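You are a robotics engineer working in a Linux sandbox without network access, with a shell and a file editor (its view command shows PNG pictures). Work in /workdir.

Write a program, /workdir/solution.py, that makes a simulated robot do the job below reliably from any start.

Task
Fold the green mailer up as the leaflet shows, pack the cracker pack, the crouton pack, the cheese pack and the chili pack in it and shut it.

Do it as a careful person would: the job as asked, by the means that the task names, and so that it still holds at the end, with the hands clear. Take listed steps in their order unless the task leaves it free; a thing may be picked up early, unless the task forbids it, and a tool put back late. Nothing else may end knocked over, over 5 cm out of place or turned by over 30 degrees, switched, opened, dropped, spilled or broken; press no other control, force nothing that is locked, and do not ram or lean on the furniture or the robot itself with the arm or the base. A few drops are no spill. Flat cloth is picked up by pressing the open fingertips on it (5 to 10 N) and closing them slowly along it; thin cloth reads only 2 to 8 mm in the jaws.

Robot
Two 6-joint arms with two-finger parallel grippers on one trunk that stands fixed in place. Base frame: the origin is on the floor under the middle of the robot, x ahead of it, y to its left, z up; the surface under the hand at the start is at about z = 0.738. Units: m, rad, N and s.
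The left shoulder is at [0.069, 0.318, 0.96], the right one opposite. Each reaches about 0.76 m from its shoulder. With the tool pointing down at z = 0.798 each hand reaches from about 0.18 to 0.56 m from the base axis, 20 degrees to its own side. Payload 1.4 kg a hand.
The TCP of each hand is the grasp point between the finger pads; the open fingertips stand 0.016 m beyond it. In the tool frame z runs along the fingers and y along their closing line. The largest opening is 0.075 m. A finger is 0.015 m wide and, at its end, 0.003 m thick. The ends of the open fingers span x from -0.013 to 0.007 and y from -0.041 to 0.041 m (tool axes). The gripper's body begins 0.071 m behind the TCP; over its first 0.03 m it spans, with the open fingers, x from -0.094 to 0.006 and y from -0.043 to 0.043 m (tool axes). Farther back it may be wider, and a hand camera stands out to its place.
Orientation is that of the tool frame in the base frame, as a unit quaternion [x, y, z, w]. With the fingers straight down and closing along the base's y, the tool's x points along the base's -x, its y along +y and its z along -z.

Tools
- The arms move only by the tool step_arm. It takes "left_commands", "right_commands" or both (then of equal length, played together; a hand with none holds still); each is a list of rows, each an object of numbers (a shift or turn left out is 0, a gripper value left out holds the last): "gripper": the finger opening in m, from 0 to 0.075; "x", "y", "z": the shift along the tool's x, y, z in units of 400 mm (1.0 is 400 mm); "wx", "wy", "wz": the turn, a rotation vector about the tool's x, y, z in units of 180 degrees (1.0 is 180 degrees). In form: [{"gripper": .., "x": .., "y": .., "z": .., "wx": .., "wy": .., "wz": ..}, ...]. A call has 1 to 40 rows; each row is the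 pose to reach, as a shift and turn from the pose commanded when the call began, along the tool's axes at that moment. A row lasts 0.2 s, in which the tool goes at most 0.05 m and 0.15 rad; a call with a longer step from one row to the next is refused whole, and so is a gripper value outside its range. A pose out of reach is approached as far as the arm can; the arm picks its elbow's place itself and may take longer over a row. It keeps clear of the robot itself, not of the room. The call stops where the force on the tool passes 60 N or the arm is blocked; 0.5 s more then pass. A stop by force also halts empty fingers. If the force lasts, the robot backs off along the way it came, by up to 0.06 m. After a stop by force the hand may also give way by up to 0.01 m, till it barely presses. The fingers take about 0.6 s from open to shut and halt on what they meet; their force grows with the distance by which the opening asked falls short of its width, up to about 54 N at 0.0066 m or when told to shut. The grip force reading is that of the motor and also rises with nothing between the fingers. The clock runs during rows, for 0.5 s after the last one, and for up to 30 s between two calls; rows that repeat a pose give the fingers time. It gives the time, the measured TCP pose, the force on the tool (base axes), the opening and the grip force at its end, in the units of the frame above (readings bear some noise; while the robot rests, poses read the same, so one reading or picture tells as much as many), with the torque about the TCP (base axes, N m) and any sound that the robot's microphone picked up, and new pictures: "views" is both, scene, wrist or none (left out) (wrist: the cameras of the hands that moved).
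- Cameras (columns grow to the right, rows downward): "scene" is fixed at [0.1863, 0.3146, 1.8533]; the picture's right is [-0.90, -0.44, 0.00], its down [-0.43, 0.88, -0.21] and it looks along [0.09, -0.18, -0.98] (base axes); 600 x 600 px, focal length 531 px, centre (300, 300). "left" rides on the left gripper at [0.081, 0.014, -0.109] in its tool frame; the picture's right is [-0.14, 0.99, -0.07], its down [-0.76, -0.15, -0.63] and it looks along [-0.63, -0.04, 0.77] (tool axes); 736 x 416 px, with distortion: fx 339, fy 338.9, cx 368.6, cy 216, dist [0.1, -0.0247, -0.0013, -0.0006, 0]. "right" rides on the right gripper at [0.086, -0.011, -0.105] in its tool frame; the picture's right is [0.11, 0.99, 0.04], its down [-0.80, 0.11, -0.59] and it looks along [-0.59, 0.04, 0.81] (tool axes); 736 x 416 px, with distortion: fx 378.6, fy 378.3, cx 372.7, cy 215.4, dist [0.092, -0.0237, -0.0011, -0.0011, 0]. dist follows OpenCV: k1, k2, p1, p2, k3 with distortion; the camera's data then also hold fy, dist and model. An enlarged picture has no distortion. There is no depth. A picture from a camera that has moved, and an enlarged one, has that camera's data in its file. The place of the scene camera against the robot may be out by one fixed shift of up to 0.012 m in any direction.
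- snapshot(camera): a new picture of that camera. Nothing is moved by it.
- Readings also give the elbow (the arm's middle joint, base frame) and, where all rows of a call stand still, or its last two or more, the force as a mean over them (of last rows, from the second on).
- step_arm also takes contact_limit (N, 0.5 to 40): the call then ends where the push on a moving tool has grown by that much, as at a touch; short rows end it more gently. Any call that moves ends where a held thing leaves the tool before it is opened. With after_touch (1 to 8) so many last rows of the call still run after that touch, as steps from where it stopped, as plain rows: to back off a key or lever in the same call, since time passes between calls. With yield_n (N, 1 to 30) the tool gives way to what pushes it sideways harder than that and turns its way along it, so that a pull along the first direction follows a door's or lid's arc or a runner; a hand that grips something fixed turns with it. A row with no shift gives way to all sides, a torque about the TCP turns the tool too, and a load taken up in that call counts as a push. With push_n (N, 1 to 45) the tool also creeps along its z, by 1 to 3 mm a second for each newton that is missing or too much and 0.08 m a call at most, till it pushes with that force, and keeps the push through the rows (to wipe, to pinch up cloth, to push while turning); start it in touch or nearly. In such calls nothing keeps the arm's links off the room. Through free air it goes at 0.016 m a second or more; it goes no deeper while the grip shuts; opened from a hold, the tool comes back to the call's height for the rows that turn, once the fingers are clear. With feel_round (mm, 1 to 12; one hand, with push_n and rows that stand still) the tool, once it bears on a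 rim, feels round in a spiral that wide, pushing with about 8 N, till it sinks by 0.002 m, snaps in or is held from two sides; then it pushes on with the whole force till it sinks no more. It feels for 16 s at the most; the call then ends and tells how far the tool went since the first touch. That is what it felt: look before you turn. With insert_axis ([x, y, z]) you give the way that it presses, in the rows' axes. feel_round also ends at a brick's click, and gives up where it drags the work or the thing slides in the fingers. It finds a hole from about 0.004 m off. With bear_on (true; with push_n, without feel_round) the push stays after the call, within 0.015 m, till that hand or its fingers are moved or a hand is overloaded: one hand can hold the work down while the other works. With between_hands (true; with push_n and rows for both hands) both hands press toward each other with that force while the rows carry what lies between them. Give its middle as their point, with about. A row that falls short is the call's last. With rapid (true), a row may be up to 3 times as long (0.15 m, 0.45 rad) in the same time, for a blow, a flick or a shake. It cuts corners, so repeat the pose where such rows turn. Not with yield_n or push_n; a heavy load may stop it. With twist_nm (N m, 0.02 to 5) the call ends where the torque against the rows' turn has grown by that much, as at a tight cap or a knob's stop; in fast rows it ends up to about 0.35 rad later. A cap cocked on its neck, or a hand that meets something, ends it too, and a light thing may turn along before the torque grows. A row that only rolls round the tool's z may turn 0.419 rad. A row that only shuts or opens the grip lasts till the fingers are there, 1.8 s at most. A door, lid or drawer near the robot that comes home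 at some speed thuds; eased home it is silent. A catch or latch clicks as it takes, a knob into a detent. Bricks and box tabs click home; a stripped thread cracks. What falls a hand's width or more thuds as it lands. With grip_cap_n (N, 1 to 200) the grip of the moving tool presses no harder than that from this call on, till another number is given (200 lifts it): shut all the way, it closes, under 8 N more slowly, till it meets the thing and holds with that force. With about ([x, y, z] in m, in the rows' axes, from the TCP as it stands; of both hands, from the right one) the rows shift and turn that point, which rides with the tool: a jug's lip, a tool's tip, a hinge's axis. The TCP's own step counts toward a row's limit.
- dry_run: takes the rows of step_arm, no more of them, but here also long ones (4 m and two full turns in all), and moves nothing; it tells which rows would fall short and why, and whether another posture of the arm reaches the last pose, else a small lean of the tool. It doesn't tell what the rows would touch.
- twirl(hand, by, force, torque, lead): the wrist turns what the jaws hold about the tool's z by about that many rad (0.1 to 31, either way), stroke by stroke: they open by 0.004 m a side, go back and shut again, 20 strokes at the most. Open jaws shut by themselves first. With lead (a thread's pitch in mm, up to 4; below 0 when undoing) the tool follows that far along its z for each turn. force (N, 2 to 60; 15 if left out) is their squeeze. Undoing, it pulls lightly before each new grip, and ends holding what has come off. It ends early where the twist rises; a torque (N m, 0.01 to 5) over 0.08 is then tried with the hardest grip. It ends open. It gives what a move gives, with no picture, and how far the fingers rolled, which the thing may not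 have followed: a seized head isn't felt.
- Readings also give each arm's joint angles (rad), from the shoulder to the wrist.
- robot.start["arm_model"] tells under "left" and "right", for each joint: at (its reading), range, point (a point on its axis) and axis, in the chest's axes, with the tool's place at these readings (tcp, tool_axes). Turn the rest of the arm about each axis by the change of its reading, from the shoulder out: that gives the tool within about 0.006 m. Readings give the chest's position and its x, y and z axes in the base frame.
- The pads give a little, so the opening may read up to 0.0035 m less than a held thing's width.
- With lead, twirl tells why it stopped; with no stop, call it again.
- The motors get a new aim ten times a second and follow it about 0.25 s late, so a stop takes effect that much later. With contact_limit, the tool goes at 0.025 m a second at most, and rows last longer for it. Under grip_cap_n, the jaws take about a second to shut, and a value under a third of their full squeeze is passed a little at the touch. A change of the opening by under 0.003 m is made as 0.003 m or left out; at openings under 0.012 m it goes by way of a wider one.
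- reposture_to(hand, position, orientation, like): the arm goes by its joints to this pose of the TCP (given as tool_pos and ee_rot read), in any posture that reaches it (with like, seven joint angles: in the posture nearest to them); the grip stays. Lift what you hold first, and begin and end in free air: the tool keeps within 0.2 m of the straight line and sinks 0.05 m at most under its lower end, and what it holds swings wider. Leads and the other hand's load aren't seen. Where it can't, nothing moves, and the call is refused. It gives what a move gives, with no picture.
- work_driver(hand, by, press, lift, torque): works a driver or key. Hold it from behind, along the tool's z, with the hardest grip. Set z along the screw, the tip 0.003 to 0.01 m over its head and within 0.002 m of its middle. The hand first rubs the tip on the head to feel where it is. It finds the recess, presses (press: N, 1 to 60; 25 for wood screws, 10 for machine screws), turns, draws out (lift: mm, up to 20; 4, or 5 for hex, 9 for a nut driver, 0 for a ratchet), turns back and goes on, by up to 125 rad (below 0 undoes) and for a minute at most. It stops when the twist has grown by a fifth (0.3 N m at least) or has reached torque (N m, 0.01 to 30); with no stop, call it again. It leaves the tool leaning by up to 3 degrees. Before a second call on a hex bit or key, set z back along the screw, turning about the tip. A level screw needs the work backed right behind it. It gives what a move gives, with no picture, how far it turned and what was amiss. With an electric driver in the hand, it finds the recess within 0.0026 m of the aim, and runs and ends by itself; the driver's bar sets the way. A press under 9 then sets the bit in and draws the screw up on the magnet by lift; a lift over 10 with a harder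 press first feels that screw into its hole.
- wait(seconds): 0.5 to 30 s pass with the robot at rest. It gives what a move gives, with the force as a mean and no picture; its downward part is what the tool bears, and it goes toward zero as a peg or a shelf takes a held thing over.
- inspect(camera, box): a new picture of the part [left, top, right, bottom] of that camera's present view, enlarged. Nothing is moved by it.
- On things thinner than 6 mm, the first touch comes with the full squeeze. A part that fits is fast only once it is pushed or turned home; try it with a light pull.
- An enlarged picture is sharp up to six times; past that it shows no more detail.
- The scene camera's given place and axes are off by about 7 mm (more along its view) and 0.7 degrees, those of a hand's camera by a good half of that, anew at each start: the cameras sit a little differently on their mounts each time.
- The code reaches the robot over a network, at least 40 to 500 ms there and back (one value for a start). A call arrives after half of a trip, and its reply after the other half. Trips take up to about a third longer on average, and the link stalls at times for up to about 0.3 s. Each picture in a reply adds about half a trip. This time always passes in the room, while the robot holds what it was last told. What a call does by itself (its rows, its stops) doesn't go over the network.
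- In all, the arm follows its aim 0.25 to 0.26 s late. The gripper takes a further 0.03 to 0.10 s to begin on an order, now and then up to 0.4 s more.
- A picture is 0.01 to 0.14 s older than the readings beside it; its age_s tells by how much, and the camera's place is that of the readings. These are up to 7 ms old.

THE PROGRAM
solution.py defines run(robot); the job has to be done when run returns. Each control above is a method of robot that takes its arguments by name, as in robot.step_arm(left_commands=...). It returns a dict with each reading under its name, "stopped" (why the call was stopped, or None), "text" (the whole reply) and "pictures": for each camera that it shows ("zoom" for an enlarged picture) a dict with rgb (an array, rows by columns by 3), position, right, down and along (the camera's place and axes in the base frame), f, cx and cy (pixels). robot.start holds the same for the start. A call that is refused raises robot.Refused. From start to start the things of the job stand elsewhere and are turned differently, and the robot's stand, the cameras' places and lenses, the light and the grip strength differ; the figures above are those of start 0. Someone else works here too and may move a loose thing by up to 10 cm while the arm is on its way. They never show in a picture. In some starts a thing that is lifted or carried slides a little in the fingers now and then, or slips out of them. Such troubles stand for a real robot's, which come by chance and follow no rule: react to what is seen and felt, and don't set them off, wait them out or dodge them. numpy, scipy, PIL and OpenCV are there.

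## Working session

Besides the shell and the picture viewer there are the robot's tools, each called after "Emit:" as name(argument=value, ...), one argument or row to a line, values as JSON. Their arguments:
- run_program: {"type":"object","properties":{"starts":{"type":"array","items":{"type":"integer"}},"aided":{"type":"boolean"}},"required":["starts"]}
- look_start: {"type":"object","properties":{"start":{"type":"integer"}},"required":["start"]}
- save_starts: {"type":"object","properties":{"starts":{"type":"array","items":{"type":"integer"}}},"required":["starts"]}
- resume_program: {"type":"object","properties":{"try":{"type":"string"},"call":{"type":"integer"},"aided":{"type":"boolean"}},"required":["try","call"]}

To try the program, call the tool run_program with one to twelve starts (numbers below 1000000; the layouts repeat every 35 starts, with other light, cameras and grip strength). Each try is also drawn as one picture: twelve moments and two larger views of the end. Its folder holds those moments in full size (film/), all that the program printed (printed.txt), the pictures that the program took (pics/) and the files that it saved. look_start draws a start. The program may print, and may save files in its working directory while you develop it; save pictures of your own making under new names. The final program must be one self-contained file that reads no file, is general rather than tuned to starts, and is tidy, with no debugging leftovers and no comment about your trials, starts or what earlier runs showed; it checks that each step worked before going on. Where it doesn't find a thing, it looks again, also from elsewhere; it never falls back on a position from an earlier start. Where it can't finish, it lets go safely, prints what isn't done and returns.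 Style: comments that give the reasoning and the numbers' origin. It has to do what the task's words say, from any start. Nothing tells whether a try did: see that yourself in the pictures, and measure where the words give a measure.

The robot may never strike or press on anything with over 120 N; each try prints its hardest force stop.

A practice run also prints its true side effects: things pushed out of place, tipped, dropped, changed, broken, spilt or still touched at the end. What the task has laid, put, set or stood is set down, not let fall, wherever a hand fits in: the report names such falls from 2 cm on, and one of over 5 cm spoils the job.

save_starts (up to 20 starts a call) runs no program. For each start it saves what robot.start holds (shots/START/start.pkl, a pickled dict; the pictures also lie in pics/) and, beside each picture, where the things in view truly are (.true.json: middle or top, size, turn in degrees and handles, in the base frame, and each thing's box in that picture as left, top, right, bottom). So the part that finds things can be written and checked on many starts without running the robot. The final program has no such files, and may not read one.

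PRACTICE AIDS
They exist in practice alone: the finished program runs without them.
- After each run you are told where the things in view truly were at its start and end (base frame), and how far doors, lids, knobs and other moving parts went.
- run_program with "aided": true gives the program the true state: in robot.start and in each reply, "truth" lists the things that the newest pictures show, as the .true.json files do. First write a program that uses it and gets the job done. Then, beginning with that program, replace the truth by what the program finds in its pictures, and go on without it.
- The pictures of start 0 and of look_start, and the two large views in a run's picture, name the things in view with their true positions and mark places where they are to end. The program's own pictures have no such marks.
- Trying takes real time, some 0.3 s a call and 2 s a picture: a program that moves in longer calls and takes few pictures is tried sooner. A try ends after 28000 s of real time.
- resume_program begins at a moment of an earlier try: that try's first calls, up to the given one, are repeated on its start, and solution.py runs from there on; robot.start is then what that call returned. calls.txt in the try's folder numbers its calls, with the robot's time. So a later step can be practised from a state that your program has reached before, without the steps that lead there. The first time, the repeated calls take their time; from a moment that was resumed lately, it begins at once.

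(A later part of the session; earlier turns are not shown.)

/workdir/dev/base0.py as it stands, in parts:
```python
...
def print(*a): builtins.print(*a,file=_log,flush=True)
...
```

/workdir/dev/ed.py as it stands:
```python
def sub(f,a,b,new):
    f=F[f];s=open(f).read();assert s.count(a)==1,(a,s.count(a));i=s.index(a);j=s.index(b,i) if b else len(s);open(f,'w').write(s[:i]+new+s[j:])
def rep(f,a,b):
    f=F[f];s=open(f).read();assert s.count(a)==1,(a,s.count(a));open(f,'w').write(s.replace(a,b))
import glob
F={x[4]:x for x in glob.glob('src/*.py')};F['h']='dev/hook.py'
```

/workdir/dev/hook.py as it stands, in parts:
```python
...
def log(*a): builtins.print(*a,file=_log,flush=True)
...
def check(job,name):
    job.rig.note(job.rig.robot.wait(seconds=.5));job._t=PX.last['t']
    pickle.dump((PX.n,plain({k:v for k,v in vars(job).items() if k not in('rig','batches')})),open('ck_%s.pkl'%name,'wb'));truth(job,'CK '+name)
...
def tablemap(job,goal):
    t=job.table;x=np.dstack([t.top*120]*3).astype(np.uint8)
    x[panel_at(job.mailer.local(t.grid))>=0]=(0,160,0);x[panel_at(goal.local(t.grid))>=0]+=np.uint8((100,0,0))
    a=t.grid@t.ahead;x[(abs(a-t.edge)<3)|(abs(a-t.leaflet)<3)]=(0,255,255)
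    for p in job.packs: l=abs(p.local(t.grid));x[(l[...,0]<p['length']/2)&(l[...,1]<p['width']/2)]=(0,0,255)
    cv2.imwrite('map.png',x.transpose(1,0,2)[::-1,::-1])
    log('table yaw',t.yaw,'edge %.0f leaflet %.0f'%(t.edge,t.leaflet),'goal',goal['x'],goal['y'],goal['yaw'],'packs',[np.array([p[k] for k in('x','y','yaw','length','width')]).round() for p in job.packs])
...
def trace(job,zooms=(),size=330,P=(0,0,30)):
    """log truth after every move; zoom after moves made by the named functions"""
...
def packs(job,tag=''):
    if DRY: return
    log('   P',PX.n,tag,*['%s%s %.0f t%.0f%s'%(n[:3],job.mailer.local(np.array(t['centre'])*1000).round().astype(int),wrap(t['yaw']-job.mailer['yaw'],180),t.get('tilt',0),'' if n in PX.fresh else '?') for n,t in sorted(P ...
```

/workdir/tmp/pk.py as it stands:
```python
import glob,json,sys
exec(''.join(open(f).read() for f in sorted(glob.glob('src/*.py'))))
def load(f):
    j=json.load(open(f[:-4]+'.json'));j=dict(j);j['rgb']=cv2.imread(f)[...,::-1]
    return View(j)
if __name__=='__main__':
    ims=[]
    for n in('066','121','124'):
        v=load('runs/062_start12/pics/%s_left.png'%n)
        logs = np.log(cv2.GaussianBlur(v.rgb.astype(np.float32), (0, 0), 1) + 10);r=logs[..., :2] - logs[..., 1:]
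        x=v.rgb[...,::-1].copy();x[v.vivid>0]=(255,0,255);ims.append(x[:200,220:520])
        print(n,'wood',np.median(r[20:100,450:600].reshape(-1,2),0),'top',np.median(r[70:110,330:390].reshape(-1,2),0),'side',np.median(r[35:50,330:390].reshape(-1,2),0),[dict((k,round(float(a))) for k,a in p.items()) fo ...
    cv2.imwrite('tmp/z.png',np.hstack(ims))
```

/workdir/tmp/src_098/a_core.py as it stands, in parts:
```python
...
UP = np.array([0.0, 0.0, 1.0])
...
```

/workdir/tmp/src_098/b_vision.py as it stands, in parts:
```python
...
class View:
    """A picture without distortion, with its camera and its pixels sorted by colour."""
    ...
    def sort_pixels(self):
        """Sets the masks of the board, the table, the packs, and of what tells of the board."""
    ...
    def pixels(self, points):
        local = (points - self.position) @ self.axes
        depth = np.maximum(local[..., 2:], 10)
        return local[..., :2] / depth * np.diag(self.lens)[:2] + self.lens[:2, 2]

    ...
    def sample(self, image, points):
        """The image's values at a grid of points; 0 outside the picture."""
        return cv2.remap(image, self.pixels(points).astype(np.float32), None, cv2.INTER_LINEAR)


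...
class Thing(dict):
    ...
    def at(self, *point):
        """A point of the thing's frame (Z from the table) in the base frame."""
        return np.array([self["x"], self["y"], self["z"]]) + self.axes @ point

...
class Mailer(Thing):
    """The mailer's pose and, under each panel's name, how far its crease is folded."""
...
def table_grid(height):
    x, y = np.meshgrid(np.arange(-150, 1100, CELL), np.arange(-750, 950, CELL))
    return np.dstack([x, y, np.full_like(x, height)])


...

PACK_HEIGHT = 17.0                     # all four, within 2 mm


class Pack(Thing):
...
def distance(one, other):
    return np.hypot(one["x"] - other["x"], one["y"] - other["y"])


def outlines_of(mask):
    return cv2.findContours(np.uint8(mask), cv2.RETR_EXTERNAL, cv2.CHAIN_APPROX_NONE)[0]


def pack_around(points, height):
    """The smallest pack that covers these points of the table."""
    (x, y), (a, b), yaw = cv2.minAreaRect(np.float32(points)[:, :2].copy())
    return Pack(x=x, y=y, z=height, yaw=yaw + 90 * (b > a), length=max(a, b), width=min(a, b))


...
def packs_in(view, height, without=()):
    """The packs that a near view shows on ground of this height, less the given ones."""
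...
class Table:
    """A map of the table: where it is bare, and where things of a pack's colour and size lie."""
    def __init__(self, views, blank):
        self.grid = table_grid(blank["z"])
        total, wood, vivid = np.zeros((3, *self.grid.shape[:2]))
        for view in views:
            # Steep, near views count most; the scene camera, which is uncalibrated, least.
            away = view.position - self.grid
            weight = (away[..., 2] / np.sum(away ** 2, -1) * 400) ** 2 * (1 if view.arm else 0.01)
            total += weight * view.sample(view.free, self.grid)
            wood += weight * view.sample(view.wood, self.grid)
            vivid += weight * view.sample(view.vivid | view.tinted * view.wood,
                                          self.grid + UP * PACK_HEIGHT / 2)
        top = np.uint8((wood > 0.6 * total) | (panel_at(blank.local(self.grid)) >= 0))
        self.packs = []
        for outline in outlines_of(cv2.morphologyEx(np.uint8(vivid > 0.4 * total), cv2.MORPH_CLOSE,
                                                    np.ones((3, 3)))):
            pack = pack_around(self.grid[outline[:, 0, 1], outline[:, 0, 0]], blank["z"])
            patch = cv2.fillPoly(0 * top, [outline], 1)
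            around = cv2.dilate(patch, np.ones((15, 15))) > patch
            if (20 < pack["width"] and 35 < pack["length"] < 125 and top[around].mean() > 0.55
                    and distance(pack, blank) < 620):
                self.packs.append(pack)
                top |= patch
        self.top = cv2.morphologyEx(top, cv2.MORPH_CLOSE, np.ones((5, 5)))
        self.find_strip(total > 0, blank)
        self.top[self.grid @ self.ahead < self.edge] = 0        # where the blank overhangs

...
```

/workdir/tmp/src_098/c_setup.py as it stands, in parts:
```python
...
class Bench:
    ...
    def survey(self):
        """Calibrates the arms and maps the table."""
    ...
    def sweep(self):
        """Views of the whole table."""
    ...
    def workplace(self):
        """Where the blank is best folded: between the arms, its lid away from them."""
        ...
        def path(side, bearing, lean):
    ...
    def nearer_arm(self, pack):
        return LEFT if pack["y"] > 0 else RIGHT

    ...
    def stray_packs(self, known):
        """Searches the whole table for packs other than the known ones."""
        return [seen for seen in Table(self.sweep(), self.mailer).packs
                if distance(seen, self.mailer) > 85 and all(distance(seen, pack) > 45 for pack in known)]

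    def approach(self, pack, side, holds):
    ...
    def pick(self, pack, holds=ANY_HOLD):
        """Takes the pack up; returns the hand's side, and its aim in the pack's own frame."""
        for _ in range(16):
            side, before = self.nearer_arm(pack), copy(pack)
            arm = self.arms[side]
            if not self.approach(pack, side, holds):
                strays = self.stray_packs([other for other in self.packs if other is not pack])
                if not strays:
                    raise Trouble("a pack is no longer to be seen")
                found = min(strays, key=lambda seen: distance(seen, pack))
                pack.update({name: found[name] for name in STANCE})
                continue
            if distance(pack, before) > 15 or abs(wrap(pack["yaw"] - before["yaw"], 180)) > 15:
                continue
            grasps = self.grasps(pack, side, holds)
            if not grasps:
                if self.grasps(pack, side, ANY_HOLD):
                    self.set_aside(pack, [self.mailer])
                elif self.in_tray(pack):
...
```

```bash
cd /workdir && head -5 runs/098_start85/log.txt | cut -c1-200; cat > tmp/t40.py <<'E'
import sys;sys.path.insert(0,'tmp')
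from pk import *
ims=[]
for n in('052','055','059','063','008','010','013','015','018','020','023','025'):
    v=load('runs/098_start85/pics/%s_left.png'%n)
    u=v.pixels(np.array([673,383,750.]))
    x=v.rgb[...,::-1].copy();x[v.tinted>0]=(255,255,0);x[v.vivid>0]=(255,0,255);x[(v.wood==0)&(v.tinted==0)]//=3
    cv2.circle(x,tuple(int(a) for a in u),25,(0,255,0),1)
    ims.append(cv2.resize(x,None,fx=.6,fy=.6))
    print(n,u.round(),[dict((k,round(float(a))) for k,a in p.items()) for p in packs_in(v,738)])
cv2.imwrite('tmp/z.png',np.vstack([np.hstack(ims[i:i+3]) for i in range(0,12,3)]))
E
python3 tmp/t40.py
```

```text
 #1 survey:2 l tip[-355 -132 242] off[1 1 0] w75 F[-0. -0. -1.3] d(-97 15 -38) 
 #40 sweep:4 l tip[-159 -411 236] off[0 1 0] w75 F[-0. -0.1 -0.1] d(-2 4 -0) 
 #43 sweep:4 l tip[-114 -272 235] off[2 -1 -1] w75 F[-0.3 0. 1.2] d(-2 4 -0) 
 #46 sweep:4 l tip[ 9 -191 236] off[1 0 0] w75 F[-0.2 -0. -0.1] d(-2 4 -0) 
 #53 approach:11 l tip[-371 -14 94] off[1 0 1] w75 F[0.3 -0.3 0.5] d(-2 4 -0) 
052 [  5. 236.] [{'x': 454, 'y': 486, 'z': 738, 'yaw': 106, 'length': 78, 'width': 50, 'whole': 1}]
055 [324. 282.] [{'x': 696, 'y': 386, 'z': 738, 'yaw': 157, 'length': 61, 'width': 39, 'whole': 1}, {'x': 455, 'y': 462, 'z': 738, 'yaw': 109, 'length': 56, 'width': 50, 'whole': 1}]
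059 [607. 198.] [{'x': 348, 'y': -223, 'z': 738, 'yaw': 44, 'length': 63, 'width': 45, 'whole': 1}, {'x': 674, 'y': 373, 'z': 738, 'yaw': 156, 'length': 55, 'width': 34, 'whole': 1}, {'x': 439, 'y': 447, 'z': 738, 'yaw': 109, 'length': 52, 'width': 47, 'whole': 0}]
063 [687.  -6.] [{'x': 350, 'y': -236, 'z': 738, 'yaw': 40, 'length': 65, 'width': 49, 'whole': 1}]
008 [433. 259.] [{'x': 654, 'y': 355, 'z': 738, 'yaw': 155, 'length': 45, 'width': 36, 'whole': 1}, {'x': 425, 'y': 434, 'z': 738, 'yaw': 115, 'length': 65, 'width': 46, 'whole': 1}]
010 [404. 409.] []
013 [384. 530.] []
015 [344. 460.] []
018 [ 295. -288.] []
020 [ 297. -965.] [{'x': 331, 'y': -217, 'z': 738, 'yaw': 46, 'length': 70, 'width': 37, 'whole': 1}]
023 [ 366. -516.] [{'x': 339, 'y': -220, 'z': 738, 'yaw': 42, 'length': 63, 'width': 40, 'whole': 1}]
025 [672.  96.] [{'x': 350, 'y': -233, 'z': 738, 'yaw': 43, 'length': 62, 'width': 49, 'whole': 1}, {'x': 680, 'y': 372, 'z': 738, 'yaw': 158, 'length': 56, 'width': 36, 'whole': 1}]
```

View /workdir/tmp/z.png

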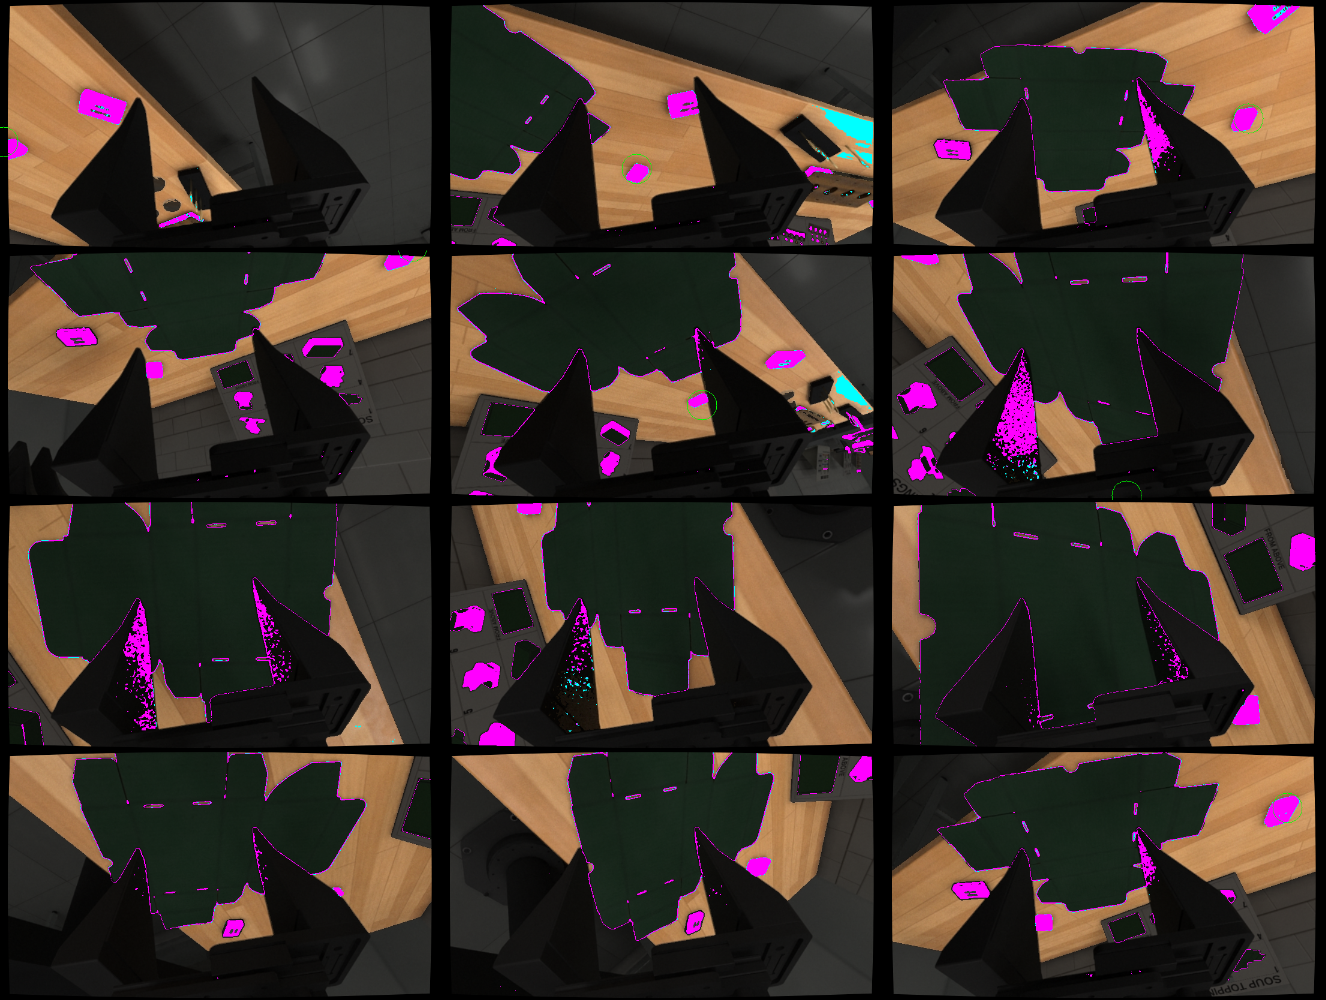

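```bash
cd /workdir && cut -c1-160 runs/098_start85/log.txt | head -40; cat dev/build.py
```

```text
 #1 survey:2 l tip[-355 -132 242] off[1 1 0] w75 F[-0. -0. -1.3] d(-97 15 -38) 
 #40 sweep:4 l tip[-159 -411 236] off[0 1 0] w75 F[-0. -0.1 -0.1] d(-2 4 -0) 
 #43 sweep:4 l tip[-114 -272 235] off[2 -1 -1] w75 F[-0.3 0. 1.2] d(-2 4 -0) 
 #46 sweep:4 l tip[ 9 -191 236] off[1 0 0] w75 F[-0.2 -0. -0.1] d(-2 4 -0) 
 #53 approach:11 l tip[-371 -14 94] off[1 0 1] w75 F[0.3 -0.3 0.5] d(-2 4 -0) 
 #56 approach:11 r tip[319 110 79] off[0 0 2] w75 F[-0.5 0.2 -1.9] d(-2 4 -0) 
 #59 approach:11 r tip[155 290 79] off[-1 -1 2] w75 F[-0. 0.4 -0.7] d(-2 4 -0) 
 #62 sweep:4 l tip[-158 -411 235] off[1 1 -1] w75 F[-0.1 -0.2 1.5] d(-2 4 -0) 
 #65 sweep:4 l tip[-115 -271 236] off[0 0 0] w75 F[-0.1 -0. -0. ] d(-2 4 -0) 
 #68 sweep:4 l tip[ 9 -191 236] off[1 0 0] w75 F[-0.2 -0.1 -0.4] d(-2 4 -0) 
 #75 approach:11 r tip[22 294 86] off[2 -1 1] w75 F[-0.2 0.2 0. ] d(-2 4 -0) 
 #80 sweep:4 l tip[-158 -411 236] off[0 1 0] w75 F[-0. -0.2 0.7] d(-2 4 -0) 
 #83 sweep:4 l tip[-115 -271 236] off[0 0 0] w75 F[-0.1 -0.1 -0.3] d(-2 4 -0) 
 #86 sweep:4 l tip[ 8 -191 236] off[0 0 0] w75 F[-0.1 -0. 0.1] d(-2 4 -0) 
 #93 approach:11 l tip[-71 -140 80] off[1 2 2] w75 F[-0.5 0.4 -2.1] d(-2 4 -0) 
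 #95 approach:11 l tip[-123 -146 101] off[1 -1 1] w75 F[-0.5 0.2 -1.3] d(-2 4 -0) 
 #100 approach:11 r tip[12 293 86] off[0 0 2] w75 F[-0.5 0.4 -0.5] d(-2 4 -0) 
 #105 sweep:4 l tip[-158 -411 235] off[0 0 0] w75 F[0. -0.1 1.2] d(-2 4 -0) 
 #108 sweep:4 l tip[-115 -272 236] off[0 -1 0] w75 F[-0.1 -0. 0.4] d(-2 4 -0) 
 #111 sweep:4 l tip[ 8 -192 236] off[0 0 1] w75 F[-0.1 -0. -0.1] d(-2 4 -0) 
TROUBLE there aren't four packs to be seen
real 190 cpu 18 MB 273
import sys,glob,base64,zlib,pickle,os
# build.py final | build.py exp [runprefix[,runprefix] checkpoint]
src=''.join(open(f).read() for f in sorted(glob.glob('src/*.py')))
if sys.argv[1]!='final':
    st=[]
    if len(sys.argv)>2:
        for f in [f for r in sys.argv[2].split(',') for c in sys.argv[3].split(',') for f in sorted(glob.glob('runs/%s/ck_%s.pkl'%(r if 'start' in r else r+'*',c)))]:
            b=open(f,'rb').read();st.append((f.split('ck_')[1][:-4],base64.b64encode(zlib.compress(b)).decode()));print(f.split('/')[1],st[-1][0],pickle.loads(b)[0],end='; ')
    src+='STATE=%r\nCK=None\n%s\n'%(st,os.environ.get('X',''))+open('dev/hook.py').read()+open('dev/%s.py'%sys.argv[1]).read()
open('solution.py','w').write(src.rstrip()+'\n');compile(src,'solution.py','exec')
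```

```bash
cd /workdir && cat > dev/e99.py <<'E'
def main(job):
    trace(job);init=Table.__init__;k=[0]
    def T(self,views,blank):
        k[0]+=1
        open('tb_%d.pkz'%k[0],'wb').write(zlib.compress(pickle.dumps(dict(blank=dict(blank),T=dict(PX.T),views=[dict(lens=x.lens,position=x.position,axes=x.axes,arm=bool(x.arm),free=np.uint8(x.free),rgb=cv2.imencode('.png',x.rgb)[1]) for x in views]))))
        init(self,views,blank);log('TABLE',[np.array([p[k] for k in('x','y','yaw','length','width')]).round() for p in self.packs])
    Table.__init__=T
    job.survey();check(job,'survey');tablemap(job,job.workplace());job.stray_packs([]);packs(job)
E
python3 dev/build.py e99
```

```text
(no output)
```

Emit:
run_program(
  starts=[85],
  aided=true,
)

```text
start 85: the program ran to its end; ended at 236 s after 119 calls; force stops 0; side effects: none; picture: runs/099_start85/film.png
truly, at the start (base frame, m): green mailer middle [0.415, 0.097, 0.746], turned -128.0 degrees; cracker pack middle [0.573, -0.245, 0.753], turned 129.0 degrees; green mailer inside top [0.418, 0.094, 0.747], turned -128.0 degrees; crouton pack middle [0.438, 0.47, 0.753], turned 107.0 degrees; cheese pack middle [0.337, -0.187, 0.753], turned 43.0 degrees; chili pack middle [0.673, 0.383, 0.752], turned -27.0 degrees; green mailer right inner wall middle [0.289, -0.064, 0.746], turned to 0.0 degrees (shut 90.0, open 0.0); green mailer right wall top middle [0.31, -0.037, 0.746], turned to 0.0 degrees (shut 90.0, open 0.0); green mailer right outer wall middle [0.331, -0.01, 0.746], turned to 0.0 degrees (shut 90.0, open 0.0); green mailer front wall middle [0.34, 0.155, 0.746], turned to 0.0 degrees (shut 90.0, open 0.0); green mailer right front ear middle [0.261, 0.054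, 0.746], turned to -0.0 degrees (shut 90.0, open 0.0); green mailer left front ear middle [0.42, 0.256, 0.746], turned to -0.0 degrees (shut 90.0, open 0.0); green mailer right back ear middle [0.41, -0.063, 0.746], turned to 0.0 degrees (shut 90.0, open 0.0); green mailer left outer wall middle [0.498, 0.203, 0.746], turned to 0.0 degrees (shut 90.0, open 0.0); green mailer left wall top middle [0.52, 0.23, 0.746], turned to 0.0 degrees (shut 90.0, open 0.0); green mailer right lid wing middle [0.494, -0.112, 0.746], turned to 0.0 degrees (shut 90.0, open 0.0)
truly, at the end (base frame, m): green mailer middle [0.415, 0.097, 0.746], turned -128.0 degrees; cracker pack middle [0.573, -0.245, 0.753], turned 129.0 degrees; green mailer inside top [0.418, 0.094, 0.747], turned -128.0 degrees; crouton pack middle [0.438, 0.47, 0.753], turned 107.0 degrees; cheese pack middle [0.337, -0.187, 0.753], turned 43.0 degrees; chili pack middle [0.673, 0.383, 0.752], turned -27.0 degrees; green mailer front wall middle [0.34, 0.155, 0.746], turned to 0.0 degrees (shut 90.0, open 0.0); green mailer right inner wall middle [0.289, -0.064, 0.746], turned to 0.0 degrees (shut 90.0, open 0.0); green mailer right front ear middle [0.261, 0.054, 0.746], turned to -0.0 degrees (shut 90.0, open 0.0); green mailer left front ear middle [0.42, 0.256, 0.746], turned to -0.0 degrees (shut 90.0, open 0.0); green mailer right wall top middle [0.31, -0.037, 0.746], turned to 0.0 degrees (shut 90.0, open 0.0); green mailer right back ear middle [0.41, -0.063, 0.746], turned to 0.0 degrees (shut 90.0, open 0.0); green mailer right outer wall middle [0.331, -0.01, 0.746], turned to 0.0 degrees (shut 90.0, open 0.0); green mailer left outer wall middle [0.498, 0.203, 0.746], turned to 0.0 degrees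 (shut 90.0, open 0.0); green mailer right lid wing middle [0.494, -0.112, 0.746], turned to 0.0 degrees (shut 90.0, open 0.0); green mailer left wall top middle [0.52, 0.23, 0.746], turned to 0.0 degrees (shut 90.0, open 0.0)
truly, parts that move: green mailer right inner wall turns from 90 (shut) to 0 (open) degrees: 0 at the start, 0 to 0 on the way, 0 at the end; green mailer right wall top turns from 90 (shut) to 0 (open) degrees: 0 at the start, 0 to 0 on the way, 0 at the end; green mailer right outer wall turns from 90 (shut) to 0 (open) degrees: 0 at the start, 0 to 0 on the way, 0 at the end; green mailer front wall turns from 90 (shut) to 0 (open) degrees: 0 at the start, 0 to 0 on the way, 0 at the end; green mailer right front ear turns from 90 (shut) to 0 (open) degrees: -0 at the start, -0 to -0 on the way, -0 at the end; green mailer left front ear turns from 90 (shut) to 0 (open) degrees: -0 at the start, -0 to -0 on the way, -0 at the end; green mailer right back ear turns from 90 (shut) to 0 (open) degrees: 0 at the start, 0 to 0 on the way, 0 at the end; green mailer left outer wall turns from 90 (shut) to 0 (open) degrees: 0 at the start, 0 to 0 on the way, 0 at the end
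```

```bash
cd /workdir && grep TABLE runs/099_start85/log.txt; cat > tmp/tb.py <<'E'
import glob,json,sys,pickle,zlib
exec(''.join(open(f).read() for f in sorted(glob.glob('src/*.py'))))
np.set_printoptions(precision=2,suppress=True,linewidth=200)
def loadtb(f):
    d=pickle.loads(zlib.decompress(open(f,'rb').read()));V=[]
    for x in d['views']:
        v=View.__new__(View);vars(v).update(x);v.rgb=cv2.imdecode(x['rgb'],1);v.sort_pixels();V.append(v)
    return V,Mailer(d['blank']),d['T']
def maps(views,blank):
    grid=table_grid(blank['z']);total, wood, vivid = np.zeros((3, *grid.shape[:2]))
    for view in views:
        away = view.position - grid
        weight = (away[..., 2] / np.sum(away ** 2, -1) * 400) ** 2 * (1 if view.arm else 0.01)
        total += weight * view.sample(view.free, grid)
        wood += weight * view.sample(view.wood, grid)
        vivid += weight * view.sample(view.vivid | view.tinted * view.wood,grid + UP * PACK_HEIGHT / 2)
    return grid,total,wood,vivid
if __name__=='__main__':
    ims=[]
    for k in (1,2):
        V,b,T=loadtb('runs/099_start85/tb_%d.pkz'%k);g,total,wood,vivid=maps(V,b)
        x=np.dstack([wood/(total+1e-9),(vivid>.4*total),vivid/(total+1e-9)]).clip(0,1)*255
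        ims.append(cv2.resize(np.uint8(x).transpose(1,0,2)[::-1,::-1],None,fx=2,fy=2,interpolation=0))
    cv2.imwrite('tmp/z.png',np.hstack(ims))
E
python3 tmp/tb.py
```

```text
TABLE [array([670., 384., 153.,  76.,  60.]), array([ 335., -185.,   45.,   71.,   49.]), array([ 577., -241.,  130.,   92.,   68.])]
TABLE [array([671., 387., 153.,  76.,  54.]), array([436., 272., 174.,  75.,  33.]), array([672., -55.,  72., 115.,  31.]), array([ 335., -185.,   45.,   71.,   49.]), array([ 577., -241.,  127.,   91.,   70.])]
TABLE [array([671., 387., 153.,  72.,  54.]), array([395., 269.,  18.,  95.,  30.]), array([ 335., -185.,   45.,   71.,   49.]), array([ 578., -240.,  135.,   95.,   67.])]
TABLE [array([671., 386., 153.,  76.,  51.]), array([407., 274.,   4.,  76.,  32.]), array([573., 149., 110.,  95.,  39.]), array([ 335., -185.,   45.,   71.,   49.]), array([ 578., -242.,  131.,   94.,   69.])]
```

View /workdir/tmp/z.png

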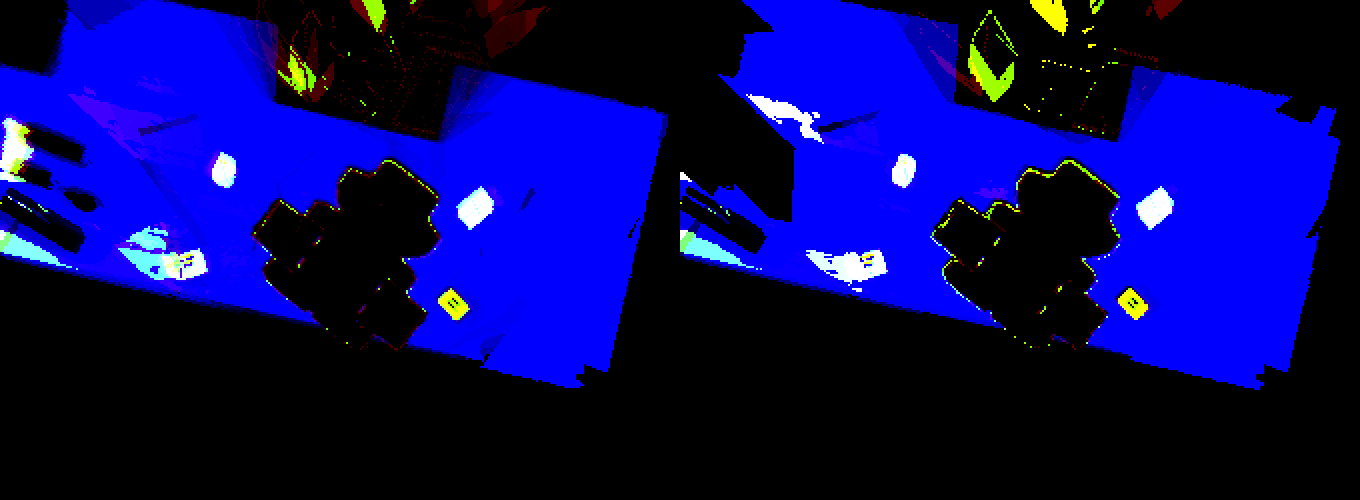

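```bash
cd /workdir && cat > tmp/e.py <<'E'
exec(open('dev/ed.py').read())
rep('b','''        total, wood, vivid = np.zeros((3, *self.grid.shape[:2]))
''','''        total, wood, vivid, tinted = np.zeros((4, *self.grid.shape[:2]))
        raised = self.grid + UP * PACK_HEIGHT / 2
''')
rep('b','''            vivid += weight * view.sample(view.vivid | view.tinted * view.wood,
                                          self.grid + UP * PACK_HEIGHT / 2)
''','''            vivid += weight * view.sample(view.vivid, raised)
            tinted += weight * view.sample(view.vivid | view.tinted * view.wood, raised)
''')
rep('b','''        for outline in outlines_of(cv2.morphologyEx(np.uint8(vivid > 0.4 * total), cv2.MORPH_CLOSE,
                                                    np.ones((3, 3)))):
            pack = pack_around(self.grid[outline[:, 0, 1], outline[:, 0, 0]], blank["z"])
            patch = cv2.fillPoly(0 * top, [outline], 1)
            around = cv2.dilate(patch, np.ones((15, 15))) > patch
            if (20 < pack["width"] and 35 < pack["length"] < 125 and top[around].mean() > 0.55
                    and distance(pack, blank) < 620):
                self.packs.append(pack)
                top |= patch
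''','''        # The yellow pack may be only tinted, but so may a shine on the table right beside a pack.
        for marked in (tinted > 0.4 * total, vivid > 0.4 * total, vivid > 0.75 * total):
            for step in (cv2.MORPH_CLOSE, cv2.MORPH_OPEN):
                marked = cv2.morphologyEx(np.uint8(marked), step, np.ones((3, 3)))
            for outline in outlines_of(marked):
                pack = pack_around(self.grid[outline[:, 0, 1], outline[:, 0, 0]], blank["z"])
                patch = cv2.fillPoly(0 * top, [outline], 1)
                around = cv2.dilate(patch, np.ones((15, 15))) > patch
                if (20 < pack["width"] and 35 < pack["length"] < 125 and top[around].mean() > 0.55
                        and distance(pack, blank) < 620
                        and all(distance(pack, other) > 45 for other in self.packs)):
                    self.packs.append(pack)
                    top |= patch
''')
E
python3 tmp/e.py; cat > tmp/t41.py <<'E'
import sys;sys.path.insert(0,'tmp')
from tb import *
for f in sorted(glob.glob('runs/%s*/tb_*.pkz'%sys.argv[1])):
    V,b,T=loadtb(f);t=Table(V,b)
    print(f,[np.array([p[k] for k in('x','y','yaw','length','width')]).round().astype(int).tolist() for p in t.packs])
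E
python3 tmp/t41.py 099
```

```text
runs/099_start85/tb_1.pkz [[670, 388, 180, 80, 55], [335, -185, 45, 71, 49], [577, -241, 130, 92, 68], [433, 484, 102, 101, 64]]
runs/099_start85/tb_2.pkz [[671, 387, 153, 76, 54], [335, -185, 45, 71, 49], [577, -241, 127, 91, 70], [432, 487, 102, 106, 65]]
runs/099_start85/tb_3.pkz [[671, 387, 153, 72, 54], [335, -185, 45, 71, 49], [579, -241, 135, 92, 67], [432, 487, 103, 105, 64]]
runs/099_start85/tb_4.pkz [[671, 386, 153, 76, 51], [335, -185, 45, 71, 49], [578, -242, 131, 93, 69], [432, 487, 101, 105, 66]]
```

```bash
cd /workdir && cat > tmp/e.py <<'E'
exec(open('dev/ed.py').read())
rep('c','''        return [seen for seen in Table(self.sweep(), self.mailer).packs
                if distance(seen, self.mailer) > 85 and all(distance(seen, pack) > 45 for pack in known)]
''','''        views, strays = self.sweep(), []
        # Single views tell apart what merges in the map; the leaflet's pictures don't count.
        singles = [seen for view in views if view.arm for seen in packs_in(view, self.mailer["z"])
                   if seen.pop("whole") and seen.at(0, 0, 0) @ self.table.ahead < self.table.leaflet]
        for seen in Table(views, self.mailer).packs + singles:
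            if (85 < distance(seen, self.mailer) < PACK_RANGE
                    and all(distance(seen, pack) > 45 for pack in known + strays)):
                strays.append(seen)
        return strays
''')
rep('b','''PACK_HEIGHT = 17.0                     # all four, within 2 mm
''','''PACK_HEIGHT = 17.0                     # all four, within 2 mm
PACK_RANGE = 620                       # from the mailer; what lies farther off is out of reach
''')
rep('b','distance(pack, blank) < 620','distance(pack, blank) < PACK_RANGE')
rep('c','''        for _ in range(16):
            side, before = self.nearer_arm(pack), copy(pack)
''','''        in_vain = []
        for _ in range(16):
            side, before = self.nearer_arm(pack), copy(pack)
''')
rep('c','''                found = min(strays, key=lambda seen: distance(seen, pack))
''','''                in_vain.append(before)
                found = min(strays, key=lambda seen: (sum(distance(seen, spot) < 30 for spot in in_vain),
                                                      distance(seen, pack)))
''')
E
python3 tmp/e.py; cat > tmp/t41.py <<'E'
import sys,time;sys.path.insert(0,'tmp')
from tb import *
S=lambda P:[np.array([p[k] for k in('x','y','length','width')]).round().astype(int).tolist() for p in P]
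for f in sorted(glob.glob('runs/%s*/tb_*.pkz'%sys.argv[1])):
    V,b,T=loadtb(f);t=Table(V,b);t0=time.time()
    tr={n[:3]:np.array(x['centre'][:2])*1000 for n,x in T.items() if n.endswith('pack')}
    near=lambda p:any(np.hypot(p['x']-c[0],p['y']-c[1])<35 for c in tr.values())
    singles=[s for v in V[-9:] if v.arm for s in packs_in(v,b['z']) if s.pop('whole') and s.at(0,0,0)@t.ahead<t.leaflet and 85<distance(s,b)<620]
    print(f[5:-4],'map',len(t.packs),'false',S([p for p in t.packs if not near(p)]),'singles',{n:sum(np.hypot(p['x']-c[0],p['y']-c[1])<35 for p in singles).item() for n,c in tr.items()},'false',S([p for p in singles if not near(p)]),'%.1fs'%(time.time()-t0))
E
python3 tmp/t41.py 099
```

```text
099_start85/tb_1 map 4 false [] singles {'cra': 3, 'cro': 1, 'che': 3, 'chi': 2} false [] 1.9s
099_start85/tb_2 map 4 false [] singles {'cra': 2, 'cro': 1, 'che': 3, 'chi': 2} false [] 1.9s
099_start85/tb_3 map 4 false [] singles {'cra': 3, 'cro': 1, 'che': 3, 'chi': 2} false [] 1.8s
099_start85/tb_4 map 4 false [] singles {'cra': 3, 'cro': 0, 'che': 3, 'chi': 2} false [] 2.3s
```

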